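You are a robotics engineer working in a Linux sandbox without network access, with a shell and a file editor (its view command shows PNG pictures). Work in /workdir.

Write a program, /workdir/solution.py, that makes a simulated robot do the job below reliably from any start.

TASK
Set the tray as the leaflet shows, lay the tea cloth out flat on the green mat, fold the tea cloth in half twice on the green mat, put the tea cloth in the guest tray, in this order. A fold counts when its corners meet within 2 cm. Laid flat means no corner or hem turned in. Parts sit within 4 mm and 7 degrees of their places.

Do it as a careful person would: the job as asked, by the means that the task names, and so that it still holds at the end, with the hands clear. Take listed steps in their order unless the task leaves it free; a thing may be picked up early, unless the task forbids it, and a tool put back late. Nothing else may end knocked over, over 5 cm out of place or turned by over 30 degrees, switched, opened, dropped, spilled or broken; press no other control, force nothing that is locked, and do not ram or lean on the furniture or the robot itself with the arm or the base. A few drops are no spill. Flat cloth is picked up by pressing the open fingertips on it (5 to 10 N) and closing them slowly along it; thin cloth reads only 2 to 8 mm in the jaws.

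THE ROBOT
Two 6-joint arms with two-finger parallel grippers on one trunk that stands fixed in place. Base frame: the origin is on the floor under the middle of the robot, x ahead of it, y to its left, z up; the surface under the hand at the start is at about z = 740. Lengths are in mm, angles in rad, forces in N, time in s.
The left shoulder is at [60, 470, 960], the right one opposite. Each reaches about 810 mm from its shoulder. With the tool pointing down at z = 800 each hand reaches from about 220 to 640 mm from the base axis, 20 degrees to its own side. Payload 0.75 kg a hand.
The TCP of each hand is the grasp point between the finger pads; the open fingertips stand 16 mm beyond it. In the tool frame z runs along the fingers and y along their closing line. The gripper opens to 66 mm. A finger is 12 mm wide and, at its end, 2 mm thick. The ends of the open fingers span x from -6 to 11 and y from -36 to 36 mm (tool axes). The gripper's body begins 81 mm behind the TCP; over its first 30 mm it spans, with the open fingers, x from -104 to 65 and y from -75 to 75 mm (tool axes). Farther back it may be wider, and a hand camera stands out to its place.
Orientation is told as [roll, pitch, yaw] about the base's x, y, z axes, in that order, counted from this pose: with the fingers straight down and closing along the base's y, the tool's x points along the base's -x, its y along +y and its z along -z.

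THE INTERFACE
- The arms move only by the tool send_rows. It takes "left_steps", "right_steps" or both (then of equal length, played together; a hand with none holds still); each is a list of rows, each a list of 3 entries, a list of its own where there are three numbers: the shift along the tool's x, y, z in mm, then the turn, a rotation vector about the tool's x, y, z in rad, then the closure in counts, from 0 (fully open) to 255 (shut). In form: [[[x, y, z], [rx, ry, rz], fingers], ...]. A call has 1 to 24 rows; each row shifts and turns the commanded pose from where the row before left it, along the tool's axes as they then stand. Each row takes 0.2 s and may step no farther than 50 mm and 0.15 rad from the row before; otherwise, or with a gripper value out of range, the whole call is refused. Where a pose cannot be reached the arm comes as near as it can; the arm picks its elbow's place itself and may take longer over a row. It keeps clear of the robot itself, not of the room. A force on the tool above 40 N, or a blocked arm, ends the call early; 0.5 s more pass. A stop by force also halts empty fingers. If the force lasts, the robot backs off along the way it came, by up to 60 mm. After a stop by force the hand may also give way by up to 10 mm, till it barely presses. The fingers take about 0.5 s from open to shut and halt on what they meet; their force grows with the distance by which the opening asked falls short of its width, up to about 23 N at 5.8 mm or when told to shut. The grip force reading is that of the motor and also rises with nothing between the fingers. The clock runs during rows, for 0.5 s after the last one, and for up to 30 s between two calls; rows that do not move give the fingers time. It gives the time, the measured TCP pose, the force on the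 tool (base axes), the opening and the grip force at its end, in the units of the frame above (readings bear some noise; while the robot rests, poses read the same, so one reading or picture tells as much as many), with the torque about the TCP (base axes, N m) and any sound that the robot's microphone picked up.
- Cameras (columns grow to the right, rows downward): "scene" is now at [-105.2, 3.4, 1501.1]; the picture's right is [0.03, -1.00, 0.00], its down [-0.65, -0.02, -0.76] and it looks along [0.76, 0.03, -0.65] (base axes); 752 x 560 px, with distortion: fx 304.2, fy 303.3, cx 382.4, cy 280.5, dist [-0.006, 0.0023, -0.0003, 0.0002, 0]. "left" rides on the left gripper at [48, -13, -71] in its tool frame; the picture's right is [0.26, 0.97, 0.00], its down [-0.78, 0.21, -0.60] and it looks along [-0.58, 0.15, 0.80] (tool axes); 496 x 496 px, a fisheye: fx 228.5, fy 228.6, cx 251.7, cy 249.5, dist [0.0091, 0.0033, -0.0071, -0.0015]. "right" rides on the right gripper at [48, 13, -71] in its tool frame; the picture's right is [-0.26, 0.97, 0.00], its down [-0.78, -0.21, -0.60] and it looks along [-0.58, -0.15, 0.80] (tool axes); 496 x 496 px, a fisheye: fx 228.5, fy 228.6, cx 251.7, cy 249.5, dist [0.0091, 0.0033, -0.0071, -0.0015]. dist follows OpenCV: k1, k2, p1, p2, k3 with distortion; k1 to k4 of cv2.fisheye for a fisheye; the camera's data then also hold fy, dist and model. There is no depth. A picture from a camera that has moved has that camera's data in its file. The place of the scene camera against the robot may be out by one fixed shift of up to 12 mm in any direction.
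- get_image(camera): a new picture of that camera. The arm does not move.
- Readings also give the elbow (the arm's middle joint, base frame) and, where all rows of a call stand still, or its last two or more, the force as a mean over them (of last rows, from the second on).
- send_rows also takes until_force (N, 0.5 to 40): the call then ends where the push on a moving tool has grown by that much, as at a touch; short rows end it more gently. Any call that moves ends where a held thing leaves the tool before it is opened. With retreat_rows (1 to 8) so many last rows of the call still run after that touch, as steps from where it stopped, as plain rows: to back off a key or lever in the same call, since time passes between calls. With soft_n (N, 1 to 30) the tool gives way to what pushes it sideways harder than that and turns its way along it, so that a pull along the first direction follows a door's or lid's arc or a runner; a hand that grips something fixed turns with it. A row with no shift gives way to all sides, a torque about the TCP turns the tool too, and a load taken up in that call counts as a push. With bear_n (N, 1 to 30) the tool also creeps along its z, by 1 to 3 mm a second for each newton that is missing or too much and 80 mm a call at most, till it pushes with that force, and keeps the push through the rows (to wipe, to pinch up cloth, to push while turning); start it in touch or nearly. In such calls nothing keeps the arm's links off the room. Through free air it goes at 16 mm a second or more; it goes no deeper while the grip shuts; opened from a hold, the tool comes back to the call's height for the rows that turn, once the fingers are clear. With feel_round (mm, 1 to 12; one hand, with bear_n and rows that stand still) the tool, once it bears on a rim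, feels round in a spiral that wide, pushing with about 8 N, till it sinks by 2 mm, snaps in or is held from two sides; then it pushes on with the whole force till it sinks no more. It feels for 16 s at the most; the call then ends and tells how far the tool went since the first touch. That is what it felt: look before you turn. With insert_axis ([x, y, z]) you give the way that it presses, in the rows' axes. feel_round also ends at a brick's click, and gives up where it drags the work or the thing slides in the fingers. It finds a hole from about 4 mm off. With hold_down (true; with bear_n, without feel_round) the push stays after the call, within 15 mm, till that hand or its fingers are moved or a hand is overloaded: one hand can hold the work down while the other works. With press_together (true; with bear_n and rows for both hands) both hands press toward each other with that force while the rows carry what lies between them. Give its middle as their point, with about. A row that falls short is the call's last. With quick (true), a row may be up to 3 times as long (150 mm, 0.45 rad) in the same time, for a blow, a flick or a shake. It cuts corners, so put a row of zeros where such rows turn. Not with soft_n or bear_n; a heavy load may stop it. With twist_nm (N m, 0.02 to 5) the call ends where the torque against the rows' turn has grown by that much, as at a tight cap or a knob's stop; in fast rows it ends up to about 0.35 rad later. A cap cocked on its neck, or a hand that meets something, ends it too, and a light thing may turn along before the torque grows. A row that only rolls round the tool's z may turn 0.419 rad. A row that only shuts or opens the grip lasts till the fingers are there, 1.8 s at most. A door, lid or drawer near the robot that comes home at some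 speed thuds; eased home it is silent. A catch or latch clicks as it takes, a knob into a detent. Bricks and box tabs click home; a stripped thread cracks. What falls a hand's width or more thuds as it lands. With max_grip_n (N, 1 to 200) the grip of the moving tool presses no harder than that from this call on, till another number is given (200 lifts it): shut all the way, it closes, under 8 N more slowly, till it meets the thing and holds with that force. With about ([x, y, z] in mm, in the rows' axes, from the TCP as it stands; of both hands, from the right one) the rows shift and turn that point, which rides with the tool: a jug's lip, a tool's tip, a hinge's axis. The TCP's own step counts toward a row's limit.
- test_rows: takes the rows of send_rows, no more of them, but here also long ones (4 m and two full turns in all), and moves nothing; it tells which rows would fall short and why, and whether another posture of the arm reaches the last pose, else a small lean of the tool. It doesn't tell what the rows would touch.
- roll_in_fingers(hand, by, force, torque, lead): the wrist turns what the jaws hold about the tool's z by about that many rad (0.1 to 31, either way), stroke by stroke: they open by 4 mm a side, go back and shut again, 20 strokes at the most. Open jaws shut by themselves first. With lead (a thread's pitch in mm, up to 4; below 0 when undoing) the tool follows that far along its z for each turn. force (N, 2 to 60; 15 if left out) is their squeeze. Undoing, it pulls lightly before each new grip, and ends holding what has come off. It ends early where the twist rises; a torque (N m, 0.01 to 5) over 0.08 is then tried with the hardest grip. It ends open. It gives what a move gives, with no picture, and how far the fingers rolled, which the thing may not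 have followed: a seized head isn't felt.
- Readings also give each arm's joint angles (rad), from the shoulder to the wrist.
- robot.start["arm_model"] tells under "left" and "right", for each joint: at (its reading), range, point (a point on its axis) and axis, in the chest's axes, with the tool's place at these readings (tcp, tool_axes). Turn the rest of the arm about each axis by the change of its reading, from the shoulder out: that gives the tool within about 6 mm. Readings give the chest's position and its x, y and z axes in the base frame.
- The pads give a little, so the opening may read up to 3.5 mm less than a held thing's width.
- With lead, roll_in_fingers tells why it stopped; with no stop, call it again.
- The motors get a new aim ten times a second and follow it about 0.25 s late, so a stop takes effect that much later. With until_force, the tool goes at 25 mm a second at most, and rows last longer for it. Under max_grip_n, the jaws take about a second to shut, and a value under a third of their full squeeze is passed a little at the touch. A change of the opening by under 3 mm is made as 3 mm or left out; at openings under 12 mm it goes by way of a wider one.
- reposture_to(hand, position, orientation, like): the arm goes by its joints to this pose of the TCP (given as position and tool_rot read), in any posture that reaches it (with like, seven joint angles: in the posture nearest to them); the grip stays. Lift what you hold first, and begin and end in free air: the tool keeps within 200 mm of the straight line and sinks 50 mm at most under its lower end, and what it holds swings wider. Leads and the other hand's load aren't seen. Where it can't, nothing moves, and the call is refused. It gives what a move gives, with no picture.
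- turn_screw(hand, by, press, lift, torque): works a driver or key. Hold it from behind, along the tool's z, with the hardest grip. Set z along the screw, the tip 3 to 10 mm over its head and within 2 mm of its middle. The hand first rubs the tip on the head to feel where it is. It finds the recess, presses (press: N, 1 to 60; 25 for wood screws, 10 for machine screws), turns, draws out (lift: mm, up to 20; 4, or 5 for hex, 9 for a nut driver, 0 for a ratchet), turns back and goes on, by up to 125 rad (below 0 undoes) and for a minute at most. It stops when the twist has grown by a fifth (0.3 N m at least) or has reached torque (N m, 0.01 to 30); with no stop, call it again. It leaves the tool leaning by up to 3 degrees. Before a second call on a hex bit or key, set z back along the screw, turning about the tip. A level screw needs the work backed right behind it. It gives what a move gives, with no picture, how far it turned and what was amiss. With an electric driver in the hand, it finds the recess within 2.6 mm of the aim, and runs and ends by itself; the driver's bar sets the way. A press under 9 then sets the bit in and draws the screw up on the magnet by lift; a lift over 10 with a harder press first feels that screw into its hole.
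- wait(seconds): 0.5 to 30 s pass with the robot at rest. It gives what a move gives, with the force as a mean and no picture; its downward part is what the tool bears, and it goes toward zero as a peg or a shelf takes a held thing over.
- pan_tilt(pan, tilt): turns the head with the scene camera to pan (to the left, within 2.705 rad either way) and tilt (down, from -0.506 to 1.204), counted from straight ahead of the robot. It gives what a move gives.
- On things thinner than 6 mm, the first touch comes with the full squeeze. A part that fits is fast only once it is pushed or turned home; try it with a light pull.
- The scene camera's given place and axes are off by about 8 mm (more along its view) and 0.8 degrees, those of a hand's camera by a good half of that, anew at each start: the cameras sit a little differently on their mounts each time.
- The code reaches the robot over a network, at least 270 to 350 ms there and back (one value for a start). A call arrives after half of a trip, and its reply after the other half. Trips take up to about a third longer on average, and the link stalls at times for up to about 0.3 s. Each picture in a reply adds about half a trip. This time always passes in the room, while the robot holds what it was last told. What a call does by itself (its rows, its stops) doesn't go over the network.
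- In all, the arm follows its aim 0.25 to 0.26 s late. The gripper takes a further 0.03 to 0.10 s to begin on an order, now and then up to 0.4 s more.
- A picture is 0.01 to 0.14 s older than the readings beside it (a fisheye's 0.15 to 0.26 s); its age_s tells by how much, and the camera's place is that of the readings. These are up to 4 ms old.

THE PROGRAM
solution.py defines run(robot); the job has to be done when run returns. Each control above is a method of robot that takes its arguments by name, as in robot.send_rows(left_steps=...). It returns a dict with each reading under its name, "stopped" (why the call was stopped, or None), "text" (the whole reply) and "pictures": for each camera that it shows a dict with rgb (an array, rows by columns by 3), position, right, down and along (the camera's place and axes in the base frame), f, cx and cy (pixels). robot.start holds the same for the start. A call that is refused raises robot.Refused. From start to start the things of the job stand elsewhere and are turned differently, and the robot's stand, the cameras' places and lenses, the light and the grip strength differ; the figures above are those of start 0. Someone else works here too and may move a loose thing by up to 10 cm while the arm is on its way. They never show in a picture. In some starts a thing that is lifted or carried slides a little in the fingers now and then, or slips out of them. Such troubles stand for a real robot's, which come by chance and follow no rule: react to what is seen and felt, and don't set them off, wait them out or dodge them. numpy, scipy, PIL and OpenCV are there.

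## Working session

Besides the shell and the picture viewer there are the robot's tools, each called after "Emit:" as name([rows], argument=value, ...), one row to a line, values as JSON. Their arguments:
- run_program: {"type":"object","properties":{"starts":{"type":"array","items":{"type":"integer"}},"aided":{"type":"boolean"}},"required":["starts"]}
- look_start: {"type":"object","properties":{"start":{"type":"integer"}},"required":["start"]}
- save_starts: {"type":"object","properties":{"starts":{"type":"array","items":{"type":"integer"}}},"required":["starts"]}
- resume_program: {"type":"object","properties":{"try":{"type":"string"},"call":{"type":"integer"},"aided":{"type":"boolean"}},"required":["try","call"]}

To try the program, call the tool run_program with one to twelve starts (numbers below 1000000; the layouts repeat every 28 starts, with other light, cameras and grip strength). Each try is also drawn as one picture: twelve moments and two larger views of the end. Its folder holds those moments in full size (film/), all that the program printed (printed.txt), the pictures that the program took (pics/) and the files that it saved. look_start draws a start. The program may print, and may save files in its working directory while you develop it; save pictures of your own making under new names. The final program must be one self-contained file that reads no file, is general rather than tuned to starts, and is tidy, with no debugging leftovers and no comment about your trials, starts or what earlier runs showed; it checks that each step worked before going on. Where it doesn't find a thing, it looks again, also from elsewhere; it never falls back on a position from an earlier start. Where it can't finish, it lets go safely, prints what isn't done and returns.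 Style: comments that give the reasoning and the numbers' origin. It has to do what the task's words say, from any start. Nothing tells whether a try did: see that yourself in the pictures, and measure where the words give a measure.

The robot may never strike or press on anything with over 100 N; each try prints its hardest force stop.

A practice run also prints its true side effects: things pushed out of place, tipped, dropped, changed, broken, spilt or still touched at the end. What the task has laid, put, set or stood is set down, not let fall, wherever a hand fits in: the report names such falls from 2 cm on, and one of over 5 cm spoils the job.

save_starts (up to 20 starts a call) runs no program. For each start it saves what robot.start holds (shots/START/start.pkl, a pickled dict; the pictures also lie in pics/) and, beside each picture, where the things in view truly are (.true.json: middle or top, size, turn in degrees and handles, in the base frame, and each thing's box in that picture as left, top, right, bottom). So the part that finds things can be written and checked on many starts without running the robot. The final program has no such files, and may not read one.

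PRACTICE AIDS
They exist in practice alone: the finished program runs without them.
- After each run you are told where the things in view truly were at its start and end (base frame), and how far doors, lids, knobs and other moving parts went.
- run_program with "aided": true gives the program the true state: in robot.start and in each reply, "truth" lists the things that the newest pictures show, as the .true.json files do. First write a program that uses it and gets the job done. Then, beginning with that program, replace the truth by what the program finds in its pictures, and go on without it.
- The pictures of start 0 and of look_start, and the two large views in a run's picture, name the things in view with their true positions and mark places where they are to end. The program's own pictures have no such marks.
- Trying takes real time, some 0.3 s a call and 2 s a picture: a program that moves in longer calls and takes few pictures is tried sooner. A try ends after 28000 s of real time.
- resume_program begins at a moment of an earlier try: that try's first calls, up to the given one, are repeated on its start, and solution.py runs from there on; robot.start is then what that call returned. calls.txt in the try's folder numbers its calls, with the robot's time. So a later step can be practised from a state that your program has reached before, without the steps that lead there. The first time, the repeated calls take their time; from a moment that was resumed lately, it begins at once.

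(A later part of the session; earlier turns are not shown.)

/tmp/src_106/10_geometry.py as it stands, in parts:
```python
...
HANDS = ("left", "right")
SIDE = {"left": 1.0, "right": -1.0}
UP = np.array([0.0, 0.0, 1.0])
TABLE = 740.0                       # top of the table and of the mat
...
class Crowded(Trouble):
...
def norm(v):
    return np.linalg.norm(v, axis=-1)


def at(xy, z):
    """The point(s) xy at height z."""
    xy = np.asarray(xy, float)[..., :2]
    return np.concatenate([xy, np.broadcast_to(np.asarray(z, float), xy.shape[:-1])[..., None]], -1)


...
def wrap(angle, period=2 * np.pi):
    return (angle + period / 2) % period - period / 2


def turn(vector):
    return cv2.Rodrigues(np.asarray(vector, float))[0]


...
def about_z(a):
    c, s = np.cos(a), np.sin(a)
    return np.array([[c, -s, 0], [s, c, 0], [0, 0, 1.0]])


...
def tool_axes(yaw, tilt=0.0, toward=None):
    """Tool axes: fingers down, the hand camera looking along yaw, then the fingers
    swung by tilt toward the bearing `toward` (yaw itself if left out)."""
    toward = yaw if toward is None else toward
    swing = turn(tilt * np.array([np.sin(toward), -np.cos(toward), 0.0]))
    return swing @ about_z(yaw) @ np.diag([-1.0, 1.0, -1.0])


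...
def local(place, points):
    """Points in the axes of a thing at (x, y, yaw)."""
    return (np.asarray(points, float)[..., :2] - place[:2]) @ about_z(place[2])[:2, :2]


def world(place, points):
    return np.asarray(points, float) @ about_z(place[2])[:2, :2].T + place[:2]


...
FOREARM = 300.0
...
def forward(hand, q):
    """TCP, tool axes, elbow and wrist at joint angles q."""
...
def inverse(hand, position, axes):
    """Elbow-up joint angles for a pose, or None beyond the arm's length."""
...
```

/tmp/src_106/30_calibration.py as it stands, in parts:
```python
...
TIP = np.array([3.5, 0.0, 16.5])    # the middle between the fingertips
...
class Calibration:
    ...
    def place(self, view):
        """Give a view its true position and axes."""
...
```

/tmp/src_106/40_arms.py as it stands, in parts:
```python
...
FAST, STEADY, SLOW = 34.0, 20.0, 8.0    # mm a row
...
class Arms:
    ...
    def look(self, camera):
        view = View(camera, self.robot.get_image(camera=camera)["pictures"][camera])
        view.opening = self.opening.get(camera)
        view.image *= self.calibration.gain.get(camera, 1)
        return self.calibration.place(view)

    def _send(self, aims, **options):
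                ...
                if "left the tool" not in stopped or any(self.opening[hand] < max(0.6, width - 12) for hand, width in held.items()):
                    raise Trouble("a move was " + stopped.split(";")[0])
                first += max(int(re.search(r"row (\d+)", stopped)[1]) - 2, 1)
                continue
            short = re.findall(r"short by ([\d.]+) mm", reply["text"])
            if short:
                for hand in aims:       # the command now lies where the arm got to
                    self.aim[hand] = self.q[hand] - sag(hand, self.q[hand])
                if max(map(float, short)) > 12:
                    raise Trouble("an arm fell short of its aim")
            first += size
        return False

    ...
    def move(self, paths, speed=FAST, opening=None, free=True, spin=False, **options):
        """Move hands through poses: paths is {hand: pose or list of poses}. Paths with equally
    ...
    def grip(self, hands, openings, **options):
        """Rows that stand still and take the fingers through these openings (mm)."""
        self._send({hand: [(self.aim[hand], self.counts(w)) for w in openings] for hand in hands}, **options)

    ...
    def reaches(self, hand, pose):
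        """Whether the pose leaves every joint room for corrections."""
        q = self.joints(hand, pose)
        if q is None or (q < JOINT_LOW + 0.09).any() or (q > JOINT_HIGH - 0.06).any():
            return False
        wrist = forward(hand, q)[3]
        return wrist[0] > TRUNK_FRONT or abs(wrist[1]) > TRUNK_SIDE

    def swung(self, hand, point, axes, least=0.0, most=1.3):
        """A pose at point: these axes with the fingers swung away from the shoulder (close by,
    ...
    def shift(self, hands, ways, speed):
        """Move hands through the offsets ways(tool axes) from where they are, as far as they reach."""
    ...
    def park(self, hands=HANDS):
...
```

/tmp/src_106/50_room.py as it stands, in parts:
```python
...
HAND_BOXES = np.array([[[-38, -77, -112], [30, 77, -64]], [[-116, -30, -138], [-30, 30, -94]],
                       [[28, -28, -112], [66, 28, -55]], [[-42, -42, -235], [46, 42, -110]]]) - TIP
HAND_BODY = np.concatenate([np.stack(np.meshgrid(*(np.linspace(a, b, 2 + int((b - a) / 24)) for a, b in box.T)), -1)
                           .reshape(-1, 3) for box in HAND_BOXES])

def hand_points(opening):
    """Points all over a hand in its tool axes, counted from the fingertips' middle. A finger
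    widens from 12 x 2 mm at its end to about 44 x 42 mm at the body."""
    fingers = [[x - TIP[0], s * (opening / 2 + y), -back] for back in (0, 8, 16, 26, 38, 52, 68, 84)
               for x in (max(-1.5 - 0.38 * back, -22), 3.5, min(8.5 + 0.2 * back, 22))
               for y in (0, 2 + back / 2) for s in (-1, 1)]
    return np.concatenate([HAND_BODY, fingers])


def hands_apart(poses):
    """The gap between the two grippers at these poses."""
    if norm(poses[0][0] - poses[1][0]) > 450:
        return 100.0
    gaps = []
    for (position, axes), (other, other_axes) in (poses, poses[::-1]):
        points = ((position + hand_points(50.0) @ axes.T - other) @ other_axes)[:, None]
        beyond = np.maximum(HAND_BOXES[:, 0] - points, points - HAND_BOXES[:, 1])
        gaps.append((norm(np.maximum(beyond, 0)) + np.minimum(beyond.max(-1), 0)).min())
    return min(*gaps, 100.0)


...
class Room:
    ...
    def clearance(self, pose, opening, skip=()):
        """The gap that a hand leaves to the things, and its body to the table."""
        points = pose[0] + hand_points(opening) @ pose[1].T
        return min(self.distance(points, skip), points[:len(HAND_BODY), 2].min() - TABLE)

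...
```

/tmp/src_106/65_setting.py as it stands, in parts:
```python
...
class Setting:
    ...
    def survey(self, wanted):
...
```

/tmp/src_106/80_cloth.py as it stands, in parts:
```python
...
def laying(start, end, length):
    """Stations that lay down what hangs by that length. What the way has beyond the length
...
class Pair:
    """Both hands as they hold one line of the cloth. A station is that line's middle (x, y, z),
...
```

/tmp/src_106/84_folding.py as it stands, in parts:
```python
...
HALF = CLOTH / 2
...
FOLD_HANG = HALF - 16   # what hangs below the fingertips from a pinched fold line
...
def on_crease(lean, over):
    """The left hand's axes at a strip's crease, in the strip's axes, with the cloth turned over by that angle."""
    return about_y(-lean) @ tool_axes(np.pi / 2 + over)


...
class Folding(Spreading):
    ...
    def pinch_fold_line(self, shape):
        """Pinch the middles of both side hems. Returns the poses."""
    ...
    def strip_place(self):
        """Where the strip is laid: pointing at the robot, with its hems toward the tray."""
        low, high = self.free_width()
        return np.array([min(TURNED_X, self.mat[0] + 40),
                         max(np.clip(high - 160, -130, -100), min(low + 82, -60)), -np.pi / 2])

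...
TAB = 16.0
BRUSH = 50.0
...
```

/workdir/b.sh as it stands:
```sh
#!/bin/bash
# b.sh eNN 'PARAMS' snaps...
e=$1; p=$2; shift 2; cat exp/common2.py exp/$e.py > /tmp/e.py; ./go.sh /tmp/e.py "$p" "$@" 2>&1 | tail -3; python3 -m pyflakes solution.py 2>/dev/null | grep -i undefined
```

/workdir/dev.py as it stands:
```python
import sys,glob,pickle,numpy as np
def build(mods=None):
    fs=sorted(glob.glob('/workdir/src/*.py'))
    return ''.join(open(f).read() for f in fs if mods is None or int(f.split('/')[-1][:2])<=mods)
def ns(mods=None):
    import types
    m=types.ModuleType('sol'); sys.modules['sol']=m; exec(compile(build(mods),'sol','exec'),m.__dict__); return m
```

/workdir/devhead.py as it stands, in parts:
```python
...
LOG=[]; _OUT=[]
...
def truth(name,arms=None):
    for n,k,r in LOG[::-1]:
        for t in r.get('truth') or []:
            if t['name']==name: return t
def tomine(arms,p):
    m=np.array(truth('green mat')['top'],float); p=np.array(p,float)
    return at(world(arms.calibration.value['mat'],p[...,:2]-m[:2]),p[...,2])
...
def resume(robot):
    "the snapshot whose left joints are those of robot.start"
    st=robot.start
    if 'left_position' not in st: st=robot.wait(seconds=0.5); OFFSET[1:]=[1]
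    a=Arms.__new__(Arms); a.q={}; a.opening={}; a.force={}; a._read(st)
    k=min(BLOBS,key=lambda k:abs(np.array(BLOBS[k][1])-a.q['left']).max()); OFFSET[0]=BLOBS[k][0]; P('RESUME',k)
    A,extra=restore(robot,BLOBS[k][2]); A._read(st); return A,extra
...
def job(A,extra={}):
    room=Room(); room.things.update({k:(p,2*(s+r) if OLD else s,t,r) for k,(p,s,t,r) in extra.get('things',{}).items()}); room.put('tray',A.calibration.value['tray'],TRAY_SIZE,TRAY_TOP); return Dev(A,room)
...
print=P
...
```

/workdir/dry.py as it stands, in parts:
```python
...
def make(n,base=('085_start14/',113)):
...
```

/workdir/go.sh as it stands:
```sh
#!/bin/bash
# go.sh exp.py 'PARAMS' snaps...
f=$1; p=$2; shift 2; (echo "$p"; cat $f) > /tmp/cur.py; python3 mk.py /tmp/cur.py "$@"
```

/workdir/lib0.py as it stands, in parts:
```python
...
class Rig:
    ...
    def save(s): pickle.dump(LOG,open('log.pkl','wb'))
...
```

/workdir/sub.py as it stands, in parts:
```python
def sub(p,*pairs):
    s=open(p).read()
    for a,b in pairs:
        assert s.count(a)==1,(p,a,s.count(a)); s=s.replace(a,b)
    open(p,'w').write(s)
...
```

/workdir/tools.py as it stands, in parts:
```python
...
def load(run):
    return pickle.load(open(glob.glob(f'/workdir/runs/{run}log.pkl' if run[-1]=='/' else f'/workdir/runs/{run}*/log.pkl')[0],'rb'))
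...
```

```bash
cd /workdir; cat > /tmp/q.py <<'E'
from tools import *
import dev,glob,re
S=dev.ns()
import numpy as np
np.set_printoptions(precision=2,suppress=True,linewidth=200)
def seg(P,a,b):
    t=np.clip((P-a)@(b-a)/((b-a)@(b-a)),0,1); d=S.norm(P-a-t[:,None]*(b-a)); i=d.argmin(); return int(d[i]),round(float(t[i]),2),i
ok=[]
for d in sorted(glob.glob('runs/106_start*'))+sorted(glob.glob('runs/085_start*'))+sorted(glob.glob('runs/10[345]_start*')):
    try: L=load(d[5:]+'/')
    except Exception as e: continue
    for i,(n,k,r) in enumerate(L):
        if n!='send_rows': continue
        ps=[]
        for h in S.HANDS:
            R=S.Rotation.from_euler('xyz',r[h+'_tool_rot']).as_matrix()@S.tool_axes(0.)
            p=np.array(r[h+'_position']); ps.append((p+R@S.TIP,R,p-S.HAND*R[:,2],np.array(r[h+'_elbow'])))
        if S.norm(ps[0][0]-ps[1][0])>450: continue
        o=[]
        for a,b in (ps,ps[::-1]):
            P=a[0]+S.HAND_BODY@a[1].T; dd,t,j=seg(P,b[2],b[3]); o.append((dd,t,S.HAND_BODY[j].round().tolist()))
        g=int(S.hands_apart([p[:2] for p in ps])); ww=int(S.norm(ps[0][2]-ps[1][2]))
        if 'meet the other' in r['text']: print(d[5:],i,'gap',g,'ww',ww,min(o))
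        else: ok.append((min(o),g,ww,d[5:],i))
print()
for x in sorted(ok)[:25]: print(x)
print()
for x in sorted(ok,key=lambda x:x[1])[:15]: print(x)
E
python3 /tmp/q.py
```

```text
106_start29 107 gap 42 ww 236 (38, 0.33, [-120.0, -30.0, -110.0])
106_start29 108 gap 36 ww 237 (46, 0.33, [-120.0, -30.0, -110.0])
106_start29 110 gap 36 ww 237 (46, 0.33, [-120.0, -30.0, -110.0])
106_start30 179 gap 22 ww 212 (56, 0.23, [-120.0, -30.0, -154.0])
106_start30 182 gap 23 ww 206 (49, 0.23, [-120.0, -30.0, -154.0])
106_start30 184 gap 25 ww 205 (44, 0.22, [-120.0, -30.0, -132.0])
106_start30 192 gap 25 ww 209 (53, 0.23, [-120.0, -30.0, -154.0])
106_start30 203 gap 0 ww 205 (52, 0.12, [-120.0, -30.0, -132.0])
106_start30 205 gap 1 ww 206 (52, 0.14, [-120.0, -30.0, -132.0])
106_start30 210 gap 2 ww 207 (47, 0.16, [-120.0, -30.0, -132.0])
106_start30 219 gap 54 ww 223 (41, 0.35, [-120.0, -30.0, -154.0])
106_start30 221 gap 53 ww 223 (42, 0.4, [-120.0, -10.0, -154.0])
106_start30 222 gap 52 ww 223 (42, 0.4, [-120.0, -10.0, -154.0])
106_start30 224 gap 52 ww 224 (49, 0.33, [-120.0, -30.0, -154.0])
106_start37 107 gap 35 ww 220 (40, 0.33, [-120.0, -30.0, -110.0])
106_start37 109 gap 54 ww 245 (18, 0.45, [-120.0, -30.0, -110.0])
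106_start37 227 gap 55 ww 245 (20, 0.46, [-120.0, -30.0, -132.0])
106_start50 105 gap 52 ww 238 (35, 0.38, [-120.0, -30.0, -132.0])
106_start50 279 gap 51 ww 240 (35, 0.39, [-120.0, -30.0, -132.0])
106_start54 184 gap 52 ww 240 (25, 0.41, [-120.0, -30.0, -110.0])

((17, 0.46, [-120.0, -30.0, -110.0]), 58, 252, '106_start37', 226)
((18, 0.46, [-120.0, -30.0, -110.0]), 57, 252, '106_start37', 225)
((24, 0.39, [-120.0, -30.0, -110.0]), 51, 242, '106_start50', 277)
((24, 0.39, [-120.0, -30.0, -110.0]), 51, 242, '106_start50', 278)
((25, 0.4, [-120.0, -30.0, -110.0]), 53, 245, '106_start50', 104)
((25, 0.4, [-120.0, -30.0, -110.0]), 54, 245, '106_start50', 103)
((25, 0.4, [-120.0, -30.0, -110.0]), 60, 246, '106_start49', 154)
((25, 0.41, [-120.0, -30.0, -110.0]), 60, 246, '106_start49', 155)
((25, 0.5, [-120.0, -30.0, -110.0]), 63, 263, '106_start36', 114)
((25, 0.5, [-120.0, -30.0, -110.0]), 63, 263, '106_start36', 115)
((27, 0.41, [-120.0, -30.0, -110.0]), 55, 248, '106_start54', 183)
((28, 0.41, [-120.0, -30.0, -110.0]), 55, 248, '106_start54', 182)
((33, 0.37, [-120.0, -30.0, -110.0]), 54, 243, '106_start44', 116)
((33, 0.37, [-120.0, -30.0, -110.0]), 54, 244, '106_start44', 115)
((34, 0.31, [-120.0, -30.0, -154.0]), 42, 202, '106_start30', 215)
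((34, 0.31, [-120.0, -30.0, -154.0]), 42, 202, '106_start30', 216)
((35, 0.31, [-120.0, -30.0, -154.0]), 43, 203, '106_start30', 214)
((36, 0.42, [-120.0, -30.0, -110.0]), 63, 258, '106_start45', 162)
((36, 0.43, [-120.0, -30.0, -110.0]), 62, 258, '106_start45', 163)
((37, 0.3, [-120.0, -30.0, -154.0]), 45, 203, '106_start30', 213)
((37, 0.33, [-120.0, -30.0, -110.0]), 43, 236, '106_start29', 106)
((38, 0.3, [-120.0, -30.0, -154.0]), 44, 203, '106_start30', 212)
((38, 0.33, [-120.0, -30.0, -110.0]), 43, 236, '106_start29', 105)
((40, 0.33, [-120.0, -30.0, -110.0]), 35, 220, '106_start37', 108)
((41, 0.29, [-120.0, -30.0, -154.0]), 43, 204, '106_start30', 211)

((94, 0.0, [-120.0, 30.0, -154.0]), -6, 199, '085_start26', 281)
((98, 0.0, [-120.0, -30.0, -154.0]), -5, 192, '106_start36', 93)
((98, 0.0, [-120.0, -30.0, -154.0]), -5, 191, '106_start36', 94)
((95, 0.0, [-120.0, 30.0, -154.0]), -5, 201, '085_start26', 282)
((167, 0.0, [-42.0, 77.0, -80.0]), -3, 320, '085_start21', 159)
((128, 0.0, [-120.0, -10.0, -154.0]), -3, 241, '085_start9', 122)
((129, 0.0, [-120.0, -10.0, -154.0]), -3, 242, '085_start9', 123)
((115, 0.0, [26.0, 77.0, -80.0]), -3, 254, '085_start9', 167)
((66, 0.29, [42.0, -42.0, -231.0]), -2, 144, '085_start2', 218)
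((173, 0.0, [-42.0, 77.0, -80.0]), -2, 325, '085_start26', 159)
((115, 0.0, [26.0, 77.0, -80.0]), -2, 252, '085_start9', 155)
((116, 0.0, [26.0, 77.0, -80.0]), -2, 255, '085_start9', 166)
((98, 0.0, [-42.0, -77.0, -128.0]), -2, 182, '104_start14', 332)
((50, 0.08, [-120.0, 30.0, -154.0]), -1, 176, '085_start18', 103)
((49, 0.08, [-120.0, 30.0, -154.0]), -1, 175, '085_start18', 104)
```

```bash
cd /workdir; python3 - <<'E'
from sub import *
sub('src/50_room.py',('''    """The gap between the two grippers at these poses."""
    if norm(poses[0][0] - poses[1][0]) > 450:
        return 100.0
    gaps = []
    for (position, axes), (other, other_axes) in (poses, poses[::-1]):
        points = ((position + hand_points(50.0) @ axes.T - other) @ other_axes)[:, None]
        beyond = np.maximum(HAND_BOXES[:, 0] - points, points - HAND_BOXES[:, 1])
        gaps.append((norm(np.maximum(beyond, 0)) + np.minimum(beyond.max(-1), 0)).min())
''','''    """The gap that the grippers leave at these poses, left one first, to each other and to the forearms."""
    if norm(poses[0][0] - poses[1][0]) > 450:
        return 100.0
    gaps = []
    for hand, (other, other_axes), (position, axes) in zip(HANDS, poses, poses[::-1]):
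        points = position + hand_points(50.0) @ axes.T
        within = ((points - other) @ other_axes)[:, None]
        beyond = np.maximum(HAND_BOXES[:, 0] - within, within - HAND_BOXES[:, 1])
        gaps.append((norm(np.maximum(beyond, 0)) + np.minimum(beyond.max(-1), 0)).min())
        q = inverse(hand, other - other_axes @ TIP, other_axes)
        if q is not None:
            elbow, wrist = forward(hand, q)[2:]
            shares = np.clip((points - wrist) @ (elbow - wrist) / FOREARM ** 2, 0.1, 1)
            gaps.append(norm(points - wrist - shares[:, None] * (elbow - wrist)).min() - FOREARM_RADIUS)
'''),('''

def hand_points(''','''FOREARM_RADIUS = 60.0       # as near as the robot lets the other hand come


def hand_points('''))
sub('src/40_arms.py',('''                if max(map(float, short)) > 12:
''','''                if "meet the other arm" in reply["text"]:
                    raise Crowded()
                if max(map(float, short)) > 12:
'''))
E
cat > t52.py <<'E'
from dry import *
import dry; dry.f=1; dry.tray=2
J=make(14); a=J.arms; place=J.strip_place(); print(place)
def pose(hand,ahead,z,lean,tilt,flip=False):
    over=0. if hand=='left' or flip else np.pi
    p=S.at(S.world(place,[S.TAB-75+ahead,-S.SIDE[hand]*133]),740+z)
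    return p,S.about_z(place[2])@S.turn([tilt,0,0])@S.on_crease(lean,over)
for ahead,z in ((184,175),(150,140),(110,110),(70,75),(30,18),(0,9)):
    o=[]
    for hand in S.HANDS:
        for tilt in (0,.3,.45,.6,.75):
            ok=[l for l in np.arange(-.6,1.41,.05) if a.reaches(hand,pose(hand,ahead,z,l,tilt)) and J.room.clearance(pose(hand,ahead,z,l,tilt),2.)>2]
            o.append('%s t%.2f %s'%(hand[0],tilt,'%.2f..%.2f'%(min(ok),max(ok)) if ok else '-'))
    print(ahead,z,' | '.join(o))
    for tl in (0,.3):
      print('    gap, left tilt',tl,[(ll,[int(S.hands_apart([pose('left',ahead,z,ll,tl),pose('right',ahead,z,lr,.6)])) for lr in (-.2,.1,.4,.7)]) for ll in (0,.3,.6,.9,1.2)])
E
python3 t52.py
```

```text
[ 475.   -100.     -1.57]
184 175 l t0.00 1.00..1.40 | l t0.30 0.85..1.40 | l t0.45 0.80..1.40 | l t0.60 0.75..1.40 | l t0.75 0.65..1.40 | r t0.00 -0.30..-0.30 | r t0.30 -0.20..0.30 | r t0.45 -0.60..0.50 | r t0.60 -0.60..0.65 | r t0.75 -0.60..0.75
    gap, left tilt 0 [(0, [-21, -57, -56, -55]), (0.3, [6, -30, -49, -59]), (0.6, [32, 0, -34, -59]), (0.9, [37, 24, 0, -51]), (1.2, [57, 44, 9, -25])]
    gap, left tilt 0.3 [(0, [-14, -40, -53, -58]), (0.3, [20, -23, -56, -52]), (0.6, [47, 5, -31, -54]), (0.9, [69, 31, -4, -49]), (1.2, [71, 50, 19, -23])]
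150 140 l t0.00 0.75..1.40 | l t0.30 0.60..1.40 | l t0.45 0.55..1.40 | l t0.60 0.50..1.40 | l t0.75 0.45..1.40 | r t0.00 -0.35..-0.35 | r t0.30 -0.25..0.20 | r t0.45 -0.60..0.40 | r t0.60 -0.60..0.55 | r t0.75 -0.60..0.65
    gap, left tilt 0 [(0, [-19, -53, -56, 31]), (0.3, [6, -28, -43, 23]), (0.6, [32, 0, -34, 7]), (0.9, [37, 24, 1, 5]), (1.2, [57, 44, 9, -3])]
    gap, left tilt 0.3 [(0, [-9, -37, -55, 78]), (0.3, [22, -19, -58, 54]), (0.6, [47, 7, -29, 30]), (0.9, [69, 32, -3, 30]), (1.2, [71, 50, 20, 15])]
110 110 l t0.00 0.55..1.40 | l t0.30 0.40..1.40 | l t0.45 0.35..1.40 | l t0.60 0.30..1.40 | l t0.75 0.25..1.40 | r t0.00 -0.45..-0.45 | r t0.30 -0.30..0.05 | r t0.45 -0.30..0.25 | r t0.60 -0.60..0.40 | r t0.75 -0.20..0.45
    gap, left tilt 0 [(0, [-18, -48, -51, 31]), (0.3, [6, -28, -42, 23]), (0.6, [32, 0, -37, 7]), (0.9, [37, 24, 0, 5]), (1.2, [57, 44, 9, -3])]
    gap, left tilt 0.3 [(0, [-6, -37, -57, 78]), (0.3, [24, -16, -50, 54]), (0.6, [47, 8, -30, 30]), (0.9, [69, 32, -4, 30]), (1.2, [71, 50, 19, 15])]
70 75 l t0.00 0.30..1.40 | l t0.30 0.20..1.40 | l t0.45 0.10..1.40 | l t0.60 0.10..1.40 | l t0.75 0.05..1.40 | r t0.00 - | r t0.30 -0.35..-0.10 | r t0.45 -0.35..0.10 | r t0.60 -0.60..0.20 | r t0.75 -0.25..0.25
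    gap, left tilt 0 [(0, [-17, -43, 5, 31]), (0.3, [6, -28, -6, 23]), (0.6, [32, 0, -6, 7]), (0.9, [37, 24, 5, 5]), (1.2, [57, 44, 9, -3])]
    gap, left tilt 0.3 [(0, [-3, -38, 31, 78]), (0.3, [25, -14, 17, 54]), (0.6, [47, 9, 18, 30]), (0.9, [69, 32, 24, 30]), (1.2, [71, 50, 22, 15])]
30 18 l t0.00 0.15..0.95 | l t0.30 0.05..0.50 | l t0.45 0.00..0.85 | l t0.60 -0.05..0.50 | l t0.75 0.00..0.55 | r t0.00 - | r t0.30 -0.40..-0.40 | r t0.45 -0.40..-0.20 | r t0.60 -0.40..-0.05 | r t0.75 -0.25..0.00
    gap, left tilt 0 [(0, [-15, -35, 5, 31]), (0.3, [6, -29, -6, 23]), (0.6, [32, 0, -6, 7]), (0.9, [37, 24, 5, 5]), (1.2, [57, 44, 9, -3])]
    gap, left tilt 0.3 [(0, [0, -41, 31, 78]), (0.3, [25, -14, 17, 54]), (0.6, [47, 8, 18, 30]), (0.9, [69, 32, 24, 30]), (1.2, [71, 50, 22, 15])]
0 9 l t0.00 0.05..0.85 | l t0.30 -0.10..0.45 | l t0.45 -0.15..0.40 | l t0.60 -0.15..0.45 | l t0.75 -0.15..0.50 | r t0.00 - | r t0.30 - | r t0.45 -0.45..-0.45 | r t0.60 -0.45..-0.25 | r t0.75 -0.20..-0.20
    gap, left tilt 0 [(0, [-16, -11, 5, 31]), (0.3, [6, -12, -6, 23]), (0.6, [32, 0, -6, 7]), (0.9, [37, 24, 5, 5]), (1.2, [57, 44, 9, -3])]
    gap, left tilt 0.3 [(0, [0, 15, 31, 78]), (0.3, [25, 17, 17, 54]), (0.6, [47, 18, 18, 30]), (0.9, [69, 32, 24, 30]), (1.2, [71, 50, 22, 15])]
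```

```bash
cd /workdir; cat > exp/e72.py <<'E'
def pairs(A,tag):
    A.look('scene'); LOG[-1][1]['survey']=tag; t=truth('tea cloth'); C=tomine(A,t['own_corners']); top,bot=IDX
    d=C[top]-C[bot]
    P(tag,[A.pose(h)[0].round().astype(int).tolist() for h in HANDS],'top-bot near',d[0].round().astype(int).tolist(),'far',d[1].round().astype(int).tolist(),'bot',C[bot].round().astype(int).tolist(),t['top_z'])
IDX=[None,None]
@harness
def run(robot):
    A,extra=resume(robot); J=job(A,extra); shape=J.survey(); J.last='first_'
    C=tomine(A,truth('tea cloth')['own_corners']); near=np.argsort(C[:,0])[:2]; far=np.argsort(C[:,0])[2:]
    # turned by +90: the left corners come near; the far hem comes to +y, so it is the lower layer
    IDX[:]=[list(near[np.argsort(-C[near,1])]),list(far[np.argsort(-C[far,1])])]
    poses=J.pinch_fold_line(shape); start=Pair(A,J.room,poses).start; start[3]-=1.5*np.pi; place=J.strip_place()
    def station(ahead,height): return np.r_[world(place,[TAB-HALF/2+ahead,0]),TABLE+height,place[2]]
    def go(stations,L,R,speed,hands=HANDS):
        paths={h:[] for h in hands}
        for (x,y,z,yaw),l,r in zip(stations,L,R):
            for hand,over,(lean,tilt) in zip(HANDS,(0.,np.pi),(l,r)):
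                if hand in hands: paths[hand].append(A.swung(hand,at(world(np.r_[x,y,yaw],[0,-SIDE[hand]*start[4]/2]),z),about_z(yaw)@turn([tilt,0,0])@on_crease(lean,over)))
        A.move(paths,speed)
    lifted=np.r_[start[:2],TABLE+165,place[2]+wrap(start[3]-place[2])]
    go([lifted],[(0,0)],[(0,0)],14); pairs(A,'lifted')
    shares=np.linspace(0,1,5)[1:]
    down=np.r_[laying(station(FOLD_HANG+BRUSH,0),station(30,18),FOLD_HANG-6),[station(22,10),station(0,9)]]
    xs=local(place,down)[:,0]; P(np.c_[xs+59,down[:,2]-740].round().tolist())
    for n,(lh,ll,lt,rh,rl,rt,stop) in enumerate(VARS):
        P('VAR',VARS[n]); L=[(v,lt) for v in np.interp(xs,(-59,110),(ll,lh))]; R=[(v,rt) for v in np.interp(xs,(-59,110),(rl,rh))]
        try:
            if n==0: go(lifted+shares[:,None]*(station(FOLD_HANG+BRUSH,175)-lifted),np.outer(shares,L[0]),np.outer(shares,R[0]),STEADY)
            else:
                go([station(40,80),station(100,170),station(FOLD_HANG+BRUSH,175)],[L[7],L[4],L[0]],[R[7],R[4],R[0]],16)
            A.grip(HANDS,[0]*3); pairs(A,'hang')
            for a,b in ((0,3),(3,6),(6,8),(8,10),(10,12)):
                if a>=stop: break
                go(down[a:b],L[a:b],R[a:b],10); pairs(A,'st%d'%b)
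            if stop<12:
                A.grip(['right'],[32.]); A.shift(['right'],lambda axes:(14*UP,[0,-25,60],[0,-130,130]),14); pairs(A,'released'); A.park(['right'])
                go(down[stop:10],L[stop:10],R[stop:10],10,['left']); pairs(A,'left down')
        except Trouble as t: P('trouble',t)
    A.look('left')
E
./b.sh e72 'OLD=True;LIMIT=420;VARS=[(1.,.3,.2,.2,-.3,.5,12),(1.3,.73,0,-.3,-.3,.4,12),(.9,.1,.3,-.3,-.3,.4,12),(1.3,.73,0,.3,-.3,.55,12),(1.,.3,.2,.2,-.3,.5,12),(1.,.4,.2,.3,-.2,.55,8)]' 085_start14:87
```

```text
(no output)
```

Emit:
resume_program(try="085_start14", call=87, aided=true)

```text
start 14: the program ran to its end; ended at 412 s after 104 calls; force stops 0; side effects: gt cloth is still touched; picture: runs/107_start14/film.png
truly, at the start (base frame, mm): drip bowl middle [545.0, 394.0, 755.0], turned 175.0 degrees; tea mug middle [604.0, 204.0, 777.0], turned -75.0 degrees; tea infuser middle [726.0, 281.0, 764.0], turned 142.0 degrees; mug lid middle [609.0, 306.0, 754.0], turned -152.0 degrees; tea cloth middle [392.0, 307.0, 760.0], its own corners [[312.0, 383.0, 750.0], [327.0, 214.0, 749.0], [462.0, 222.0, 745.0], [467.0, 399.0, 745.0]], 32% lying open; green mat top [465.0, -70.0, 740.0], turned -90.0 degrees; tray top [413.0, -400.0, 746.0], turned -90.0 degrees; bamboo basket middle [394.0, 307.0, 755.0], turned -87.0 degrees
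truly, at the end (base frame, mm): drip bowl middle [545.0, 394.0, 755.0], turned 175.0 degrees; tea mug middle [604.0, 204.0, 777.0], turned -75.0 degrees; tea infuser middle [726.0, 281.0, 764.0], turned 142.0 degrees; mug lid middle [609.0, 306.0, 754.0], turned -152.0 degrees; tea cloth middle [475.0, -117.0, 744.0], its own corners [[324.0, -198.0, 741.0], [622.0, -179.0, 745.0], [630.0, -170.0, 741.0], [331.0, -190.0, 741.0]], 51% lying open; green mat top [465.0, -70.0, 740.0], turned -90.0 degrees; tray top [413.0, -400.0, 746.0], turned -90.0 degrees; guest tray middle [460.0, -400.0, 748.0], turned 180.0 degrees; bamboo basket middle [394.0, 307.0, 755.0], turned -87.0 degrees; guest tray leaflet middle [794.0, -75.0, 873.0], turned -93.0 degrees
```

```bash
cd /workdir; cut -c1-220 runs/107_start14/out.txt
```

```text
[87] RESUME 085_start14:87
[89] SURVEY in t 205 area 0.96 lack 0.8 1.00 749.00 [[301, 99, 741], [310, -199, 741], [601, -196, 744], [601, 100, 743]] [298, 296, 300, 291, 421, 417]
[89] SNAP
[93] aim off [0.6, 0.2]
[95] press ('l', 'x -0.1 y -1.1 z 0.8 roll -0.2 tilt 0 F 5 up -2') ('r', 'x 2.5 y -1.4 z 1.6 roll -0.3 tilt 0 F 8 up -2')
[98] pinched [2.3, 2.3] [[327.0, 100.0, 741.0], [334.0, -198.0, 741.0], [575.0, -196.0, 744.0], [565.0, 103.0, 743.0]]
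[101] {'left': np.float64(-6.881304177027914), 'right': np.float64(2.6796958688459114)}
[103] lifted [[452, 77, 910], [457, -183, 910]] top-bot near [-3, 5, -6] far [-3, 4, 3] bot [[472, 98, 783], [464, -198, 776]] 926.00
[103] [[184.0, 152.0], [156.0, 137.0], [126.0, 123.0], [98.0, 106.0], [72.0, 87.0], [56.0, 70.0], [45.0, 55.0], [38.0, 41.0], [33.0, 28.0], [30.0, 18.0], [22.0, 10.0], [0.0, 9.0]]
[103] VAR (1.0, 0.3, 0.2, 0.2, -0.3, 0.5, 12)
[107] hang [[344, -223, 919], [606, -225, 913]] top-bot near [-12, -20, 3] far [-7, -5, -2] bot [[330, -206, 792], [623, -221, 786]] 932.00
[109] st3 [[342, -168, 857], [608, -167, 867]] top-bot near [-6, 2, 0] far [-7, -7, -1] bot [[331, -200, 741], [631, -177, 742]] 886.00
[111] st6 [[344, -97, 813], [605, -96, 811]] top-bot near [-6, -8, 0] far [-9, -11, 5] bot [[327, -188, 741], [627, -176, 741]] 829.00
[113] st8 [[344, -80, 787], [609, -80, 781]] top-bot near [-6, -7, 0] far [-10, -10, 5] bot [[328, -186, 741], [628, -176, 741]] 800.00
[115] st10 [[343, -72, 759], [607, -70, 759]] top-bot near [-6, -7, 0] far [-9, -10, 5] bot [[328, -187, 741], [628, -176, 741]] 777.00
[117] st12 [[343, -38, 745], [608, -40, 751]] top-bot near [-6, -8, 0] far [-9, -11, 3] bot [[331, -162, 741], [632, -147, 741]] 769.00
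[117] VAR (1.3, 0.73, 0, -0.3, -0.3, 0.4, 12)
[121] hang [[344, -225, 919], [605, -225, 913]] top-bot near [-12, -11, 12] far [-11, -6, -3] bot [[323, -213, 790], [619, -211, 781]] 927.00
[123] st3 [[341, -168, 857], [607, -167, 858]] top-bot near [-9, 11, 0] far [-13, -14, 0] bot [[327, -210, 741], [627, -195, 741]] 875.00
[125] st6 [[343, -97, 812], [607, -98, 809]] top-bot near [-9, 4, 0] far [-13, -9, 6] bot [[328, -193, 741], [629, -181, 741]] 826.00
[127] st8 [[343, -78, 784], [607, -79, 782]] top-bot near [-9, 4, 0] far [-12, -10, 5] bot [[328, -191, 741], [629, -179, 741]] 798.00
[129] st10 [[342, -70, 755], [607, -71, 757]] top-bot near [-9, 4, 0] far [-12, -9, 5] bot [[328, -191, 741], [629, -179, 741]] 774.00
[131] st12 [[343, -43, 749], [608, -42, 749]] top-bot near [-9, 4, 0] far [-11, -11, 5] bot [[337, -175, 741], [637, -147, 741]] 767.00
[131] VAR (0.9, 0.1, 0.3, -0.3, -0.3, 0.4, 12)
[135] hang [[343, -225, 918], [606, -223, 914]] top-bot near [-11, -27, -2] far [-8, -3, -4] bot [[324, -211, 794], [620, -220, 782]] 929.00
[137] st3 [[344, -168, 857], [605, -168, 861]] top-bot near [-6, -9, 0] far [-8, -12, 0] bot [[327, -204, 741], [628, -196, 741]] 878.00
[139] st6 [[345, -97, 817], [609, -94, 811]] top-bot near [-5, -13, 0] far [-9, -10, 5] bot [[327, -182, 741], [628, -172, 741]] 831.00
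[141] st8 [[343, -78, 781], [609, -78, 783]] top-bot near [-5, -10, 0] far [-9, -10, 4] bot [[328, -182, 741], [629, -171, 741]] 800.00
[143] st10 [[343, -70, 757], [609, -70, 761]] top-bot near [-5, -11, 0] far [-9, -11, 4] bot [[328, -182, 741], [629, -171, 741]] 778.00
[145] st12 [[344, -42, 749], [609, -39, 753]] top-bot near [-5, -11, 0] far [-8, -11, 3] bot [[333, -164, 741], [634, -145, 741]] 770.00
[145] VAR (1.3, 0.73, 0, 0.3, -0.3, 0.55, 12)
[149] hang [[345, -225, 914], [605, -224, 908]] top-bot near [-10, -4, 13] far [-10, -4, -3] bot [[327, -221, 782], [626, -232, 782]] 926.00
[151] st3 [[342, -168, 858], [607, -171, 860]] top-bot near [-10, 5, 0] far [-11, -11, 0] bot [[329, -212, 741], [629, -192, 741]] 879.00
[153] st6 [[341, -97, 812], [607, -97, 812]] top-bot near [-10, 1, 0] far [-12, -8, 5] bot [[331, -194, 741], [631, -175, 741]] 830.00
[155] st8 [[343, -80, 785], [608, -77, 781]] top-bot near [-9, 3, 0] far [-11, -8, 5] bot [[332, -192, 741], [632, -173, 741]] 799.00
[157] st10 [[343, -70, 759], [606, -71, 758]] top-bot near [-9, 3, 0] far [-11, -8, 5] bot [[332, -192, 741], [632, -173, 741]] 776.00
[159] st12 [[342, -38, 743], [607, -42, 750]] top-bot near [-9, 3, 0] far [-10, -8, 5] bot [[335, -172, 741], [635, -149, 741]] 768.00
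[159] VAR (1.0, 0.3, 0.2, 0.2, -0.3, 0.5, 12)
[162] hang [[343, -225, 917], [604, -224, 906]] top-bot near [-11, -23, 2] far [-7, -5, -2] bot [[324, -211, 790], [619, -218, 779]] 926.00
[164] st3 [[341, -169, 858], [607, -168, 866]] top-bot near [-7, -2, 0] far [-7, -6, -1] bot [[329, -200, 741], [629, -178, 742]] 884.00
[166] st6 [[342, -96, 810], [608, -95, 814]] top-bot near [-6, -8, 0] far [-10, -12, 5] bot [[331, -191, 741], [632, -172, 741]] 832.00
[168] st8 [[344, -79, 787], [607, -79, 780]] top-bot near [-7, -7, 0] far [-10, -11, 4] bot [[331, -190, 741], [631, -170, 741]] 799.00
[170] st10 [[345, -72, 759], [606, -72, 759]] top-bot near [-7, -8, 0] far [-9, -11, 4] bot [[331, -189, 741], [631, -171, 741]] 776.00
[172] st12 [[344, -39, 745], [611, -40, 752]] top-bot near [-8, -6, 0] far [-9, -11, 3] bot [[337, -170, 741], [637, -143, 741]] 770.00
[172] VAR (1.0, 0.4, 0.2, 0.3, -0.2, 0.55, 8)
[175] hang [[344, -224, 919], [604, -225, 907]] top-bot near [-9, -19, 2] far [-6, -3, -2] bot [[324, -211, 792], [619, -223, 780]] 927.00
[177] st3 [[342, -167, 858], [608, -167, 868]] top-bot near [-6, 1, 0] far [-7, -4, -2] bot [[331, -199, 741], [631, -177, 743]] 886.00
[179] st6 [[343, -96, 810], [606, -98, 810]] top-bot near [-6, -9, 0] far [-9, -9, 5] bot [[330, -191, 741], [630, -176, 741]] 829.00
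[181] st8 [[344, -81, 786], [608, -80, 782]] top-bot near [-6, -8, 0] far [-9, -8, 5] bot [[330, -190, 741], [630, -175, 741]] 800.00
[184] released [[343, -80, 784], [607, -208, 906]] top-bot near [-7, -8, 0] far [-8, -9, 4] bot [[330, -190, 741], [629, -170, 741]] 796.00
[190] left down [[343, -70, 757], [291, -640, 984]] top-bot near [-7, -8, 0] far [-8, -9, 4] bot [[330, -190, 741], [629, -170, 741]] 769.00
[191] real 327.28
```

```bash
cd /workdir
for s in 105_start14 106_start44 106_start45 106_start49 106_start36; do echo == $s; awk '/ laid /{f=1} f' runs/$s/out.txt | grep -E "^\[[0-9]+\] (down|SURVEY|tab|press|trying|foot|shut)" | cut -c1-210 | head -22; done
```

```text
== 105_start14
[130] shut tips [[365, -90, 855], [348, -137, 760]] w [2.3, 2.5] C [[309, -140, 753], [607, -156, 744], [617, -148, 741], [322, -135, 743]] [298, 295, 14, 13] 864.00
[139] foot goal [ 450.  -100.    -1.6] seen [ 452.4 -112.3   -1.7] -1.71 true [[284, -176, 896], [431, -187, 746], [445, -178, 741], [269, -167, 889]] [147, 176, 17, 17]
[143] down tips [[428, -50, 752], [413, -150, 752]] w [2.3, 2.5] C [[412, -175, 770], [426, -189, 747], [441, -179, 741], [403, -164, 770]] [20, 41, 14, 18] 774.00
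[152] SURVEY second_fold t 371 area 0.24 box 151 156 0.26 769.00 [[448, -176, 757], [427, -189, 747], [443, -178, 741], [438, -177, 758]] [25, 5, 10, 19, 5, 16]
[161] SURVEY slide_packet t 404 area 0.24 box 165 156 0.27 768.00 [[485, -40, 748], [496, -60, 746], [485, -45, 741], [482, -48, 748]] [23, 4, 9, 19, 5, 18]
[168] press ('r', 'x -1.6 y -0.4 z 1.6 roll 5.8 tilt 6 F 9 up 2')
[172] tab tips [[289, 640, 983], [423, -163, 758]] w [60.0, 3.5] C [[479, -47, 747], [493, -67, 745], [482, -52, 741], [478, -56, 748]] [24, 6, 9, 19] 804.00
[175] down tips [[289, 640, 983], [411, -460, 766]] w [60.0, 3.4] C [[449, -331, 753], [468, -348, 750], [452, -332, 747], [449, -339, 753]] [25, 8, 8, 23] 799.00
[182] SURVEY into_tray t 449 area 0.24 box 148 167 0.27 774.00 [[451, -332, 753], [469, -350, 751], [453, -333, 747], [450, -340, 753]] [25, 8, 8, 23, 2, 21]
== 106_start44
[139] shut tips [[366, -86, 850], [351, -149, 759]] w [2.3, 2.7] C [[320, -162, 754], [616, -143, 745], [619, -130, 741], [326, -149, 752]] [297, 294, 14, 13] 858.00
[146] foot goal [450.  -90.4  -1.6] seen [ 453.  -107.    -1.7] -1.74 true [[283, -163, 893], [438, -178, 745], [449, -164, 741], [278, -161, 895]] [156, 171, 5, 18]
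[150] down tips [[431, -40, 753], [412, -146, 753]] w [2.3, 2.7] C [[410, -170, 766], [433, -178, 745], [444, -166, 741], [411, -167, 769]] [24, 33, 3, 16] 771.00
[159] SURVEY second_fold t 392 area 0.26 box 162 157 0.28 761.00 [[448, -165, 755], [432, -176, 744], [444, -162, 741], [438, -164, 758]] [19, 6, 10, 18, 5, 13]
[167] SURVEY slide_packet t 424 area 0.25 box 166 165 0.28 761.00 [[483, -7, 741], [500, -25, 743], [486, -15, 741], [485, -18, 749]] [25, 3, 11, 17, 9, 17]
[172] press ('r', 'x 0.6 y -2.2 z 1.0 roll 5.4 tilt 6 F 11 up -2')
[176] tab tips [[291, 641, 987], [425, -139, 760]] w [60.0, 1.9] C [[489, -8, 741], [502, -24, 743], [488, -14, 741], [492, -28, 751]] [21, 15, 20, 17] 773.00
[176] trying again: the folded cloth could not be pinched
[180] SURVEY recover t 457 area 0.25 box 163 164 0.27 768.00 [[488, -5, 741], [501, -21, 743], [487, -11, 741], [491, -25, 750]] [21, 15, 20, 17, 6, 11]
[187] SURVEY slide_packet t 477 area 0.25 box 163 165 0.27 768.00 [[476, 0, 741], [490, -15, 743], [476, -6, 741], [481, -20, 751]] [21, 15, 21, 17, 6, 10]
[192] press ('r', 'x 0.1 y 0.1 z 1.1 roll 6.1 tilt 6 F 11 up -2')
[196] tab tips [[292, 639, 987], [420, -131, 761]] w [32.3, 2.7] C [[478, -2, 741], [490, -20, 743], [476, -9, 741], [483, -30, 752]] [21, 22, 29, 17] 779.00
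[196] trying again: the folded cloth could not be pinched
[200] SURVEY recover t 505 area 0.26 box 162 164 0.27 767.00 [[476, 1, 741], [489, -17, 743], [475, -7, 741], [482, -27, 752]] [22, 21, 29, 17, 8, 12]
[207] press ('r', 'x -1.4 y -0.2 z 1.3 roll 6.1 tilt 6 F 10 up 3')
[211] tab tips [[290, 640, 983], [418, -134, 758]] w [32.3, 3.0] C [[480, -9, 741], [492, -30, 743], [478, -17, 741], [486, -42, 752]] [23, 25, 33, 18] 785.00
[214] down tips [[290, 640, 983], [413, -363, 764]] w [32.3, 3.0] C [[468, -223, 747], [485, -249, 749], [470, -233, 747], [482, -264, 758]] [31, 33, 43, 22] 784.00
[221] SURVEY into_tray t 548 area 0.27 box 158 179 0.28 771.00 [[467, -221, 747], [483, -246, 749], [468, -231, 747], [482, -261, 758]] [30, 33, 43, 21, 10, 15]
== 106_start45
[186] shut tips [[370, -100, 853], [341, -155, 760]] w [2.1, 2.5] C [[314, -163, 744], [326, -162, 756], [612, -157, 757], [607, -137, 751]] [12, 21, 294, 286] 863.00
[193] foot goal [ 450.  -100.    -1.6] seen [ 463.8 -113.3   -1.7] -1.68 true [[285, -177, 884], [283, -164, 887], [443, -184, 757], [441, -163, 751]] [13, 21, 157, 161]
[197] down tips [[441, -48, 755], [427, -155, 753]] w [2.1, 2.3] C [[415, -173, 771], [428, -171, 760], [439, -180, 760], [443, -168, 751]] [13, 13, 28, 14] 775.00
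[206] SURVEY second_fold t 511 area 0.25 box 159 157 0.27 771.00 [[457, -180, 755], [472, -166, 741], [446, -183, 752], [447, -172, 746]] [21, 11, 13, 31, 11, 26]
[214] SURVEY slide_packet t 542 area 0.24 box 159 163 0.28 772.00 [[487, -47, 758], [472, -32, 741], [490, -59, 752], [479, -58, 746]] [21, 11, 14, 32, 12, 27]
[221] press ('r', 'x -0.4 y 0.8 z 2.2 roll 6.1 tilt 6 F 10 up 2')
[225] tab tips [[289, 640, 982], [417, -168, 760]] w [59.2, 7.6] C [[493, -55, 755], [478, -39, 741], [492, -61, 750], [481, -61, 744]] [22, 11, 13, 26] 776.00
[228] down tips [[288, 640, 982], [413, -410, 765]] w [59.2, 7.8] C [[492, -298, 760], [476, -278, 748], [490, -296, 757], [480, -296, 751]] [26, 10, 12, 23] 783.00
[235] SURVEY into_tray t 583 area 0.24 box 154 166 0.26 775.00 [[492, -296, 760], [476, -276, 748], [490, -295, 758], [480, -294, 751]] [26, 10, 12, 24, 2, 18]
[237] SURVEY into_tray t 586 area 0.24 box 154 166 0.26 775.00 [[492, -296, 760], [476, -276, 748], [490, -295, 758], [480, -294, 751]] [26, 10, 12, 24, 2, 18]
== 106_start49
[178] shut tips [[366, -100, 853], [344, -158, 757]] w [2.1, 2.6] C [[315, -167, 750], [617, -159, 742], [618, -145, 741], [323, -159, 745]] [302, 295, 11, 14] 861.00
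[185] foot goal [ 450.  -100.    -1.6] seen [ 465.5 -119.2   -1.8] -1.80 true [[285, -170, 887], [451, -187, 742], [461, -171, 742], [277, -169, 883]] [168, 184, 8, 18]
[189] down tips [[449, -50, 755], [424, -155, 751]] w [2.2, 2.4] C [[418, -177, 762], [452, -186, 745], [462, -171, 742], [413, -174, 762]] [35, 49, 7, 17] 775.00
[198] SURVEY second_fold t 493 area 0.23 box 141 157 0.25 776.00 [[445, -184, 756], [450, -186, 745], [459, -170, 742], [445, -178, 767]] [5, 16, 6, 18, 20, 9]
[206] SURVEY slide_packet t 525 area 0.23 box 166 148 0.25 767.00 [[497, -51, 743], [496, -47, 741], [479, -40, 741], [488, -53, 767]] [4, 16, 9, 18, 21, 10]
[211] press ('r', 'x -1.3 y -1.0 z 1.6 roll 5.9 tilt 6 F 9 up -2')
[216] tab tips [[293, 641, 988], [431, -150, 769]] w [59.7, 2.6] C [[495, -49, 742], [493, -46, 741], [477, -38, 741], [487, -51, 764]] [4, 16, 8, 18] 795.00
[216] trying again: the folded cloth could not be pinched
[220] SURVEY recover t 560 area 0.23 box 164 149 0.25 766.00 [[493, -47, 742], [491, -44, 741], [475, -37, 741], [484, -50, 766]] [4, 16, 9, 17, 21, 9]
[225] press ('r', 'x 0.5 y -0.0 z 1.9 roll 6.1 tilt 6 F 9 up -2')
[229] tab tips [[290, 640, 985], [423, -156, 760]] w [31.7, 3.2] C [[495, -53, 742], [493, -50, 741], [476, -42, 742], [487, -57, 765]] [4, 19, 9, 19] 794.00
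[232] down tips [[290, 640, 985], [413, -459, 766]] w [31.7, 3.0] C [[469, -341, 749], [469, -337, 747], [452, -328, 749], [462, -348, 770]] [4, 22, 10, 19] 784.00
[239] SURVEY into_tray t 601 area 0.24 box 153 160 0.25 776.00 [[468, -339, 749], [468, -336, 747], [451, -326, 749], [460, -347, 772]] [3, 23, 11, 20, 21, 14]
[248] SURVEY slide_packet t 624 area 0.23 box 155 154 0.25 773.00 [[471, -338, 748], [469, -334, 747], [451, -324, 748], [465, -344, 766]] [4, 24, 8, 21, 24, 11]
[250] SURVEY slide_packet t 626 area 0.23 box 155 154 0.25 773.00 [[471, -338, 748], [469, -334, 747], [451, -324, 748], [465, -344, 766]] [4, 24, 8, 21, 24, 11]
== 106_start36
[138] shut tips [[369, -90, 850], [371, -160, 760]] w [2.7, 2.4] C [[325, -175, 768], [622, -156, 741], [625, -140, 741], [348, -159, 755]] [297, 278, 27, 16] 858.00
[145] foot goal [ 450.  -100.    -1.6] seen [ 462.4 -113.3   -1.7] -1.73 true [[283, -172, 915], [414, -200, 741], [454, -175, 741], [272, -169, 885]] [134, 182, 11, 47]
[149] down tips [[442, -42, 753], [422, -152, 753]] w [2.7, 2.4] C [[435, -173, 782], [414, -200, 741], [454, -176, 741], [414, -174, 765]] [34, 40, 21, 47] 783.00
[158] SURVEY second_fold t 405 area 0.26 box 168 165 0.28 764.00 [[480, -182, 742], [414, -203, 741], [454, -180, 741], [451, -184, 746]] [69, 5, 29, 46, 26, 42]
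[166] SURVEY slide_packet t 436 area 0.27 box 163 175 0.29 763.00 [[488, -39, 741], [506, -107, 741], [483, -67, 741], [488, -67, 759]] [70, 5, 28, 46, 28, 44]
[171] press ('r', 'x -1.3 y -0.4 z 1.6 roll 6.0 tilt 6 F 9 up -2')
[175] tab tips [[289, 639, 986], [417, -178, 761]] w [60.6, 7.8] C [[484, -33, 741], [505, -104, 741], [482, -64, 741], [487, -65, 753]] [74, 5, 32, 46] 789.00
[178] down tips [[288, 638, 986], [414, -457, 765]] w [60.6, 7.5] C [[481, -301, 747], [508, -380, 747], [487, -340, 747], [485, -341, 752]] [84, 2, 40, 46] 788.00
[185] SURVEY into_tray t 478 area 0.27 box 162 189 0.29 772.00 [[483, -324, 747], [507, -403, 747], [487, -363, 748], [486, -364, 753]] [83, 1, 40, 45, 39, 44]
```

```bash
cd /workdir; cat all.sh; ./all.sh 107_start14 2>&1 | tail -2; ls runs/107_start14/pics | tail -8
```

```text
#!/bin/bash
# all.sh RUNDIR skip : all pictures of a run from the skip-th on
python3 ${3:-t26.py} $1:$(python3 -c "
from tools import *
L=load('$1/')
print(','.join([str(i) for i,(n,k,r) in enumerate(L) if n=='get_image'][$2:]))")
211_scene.json
211_scene.png
214_scene.json
214_scene.png
221_scene.json
221_scene.png
222_left.json
222_left.png
```

```bash
cd /workdir; python3 - <<'E'
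from PIL import Image
a=Image.open('runs/107_start14/pics/221_scene.png').crop((280,130,560,350)).resize((840,660),Image.LANCZOS); b=Image.open('runs/107_start14/pics/222_left.png').resize((660,660))
s=Image.new('RGB',(1500,660)); s.paste(a,(0,0)); s.paste(b,(840,0)); s.save('v/a.png')
E
```

```text
(no output)
```

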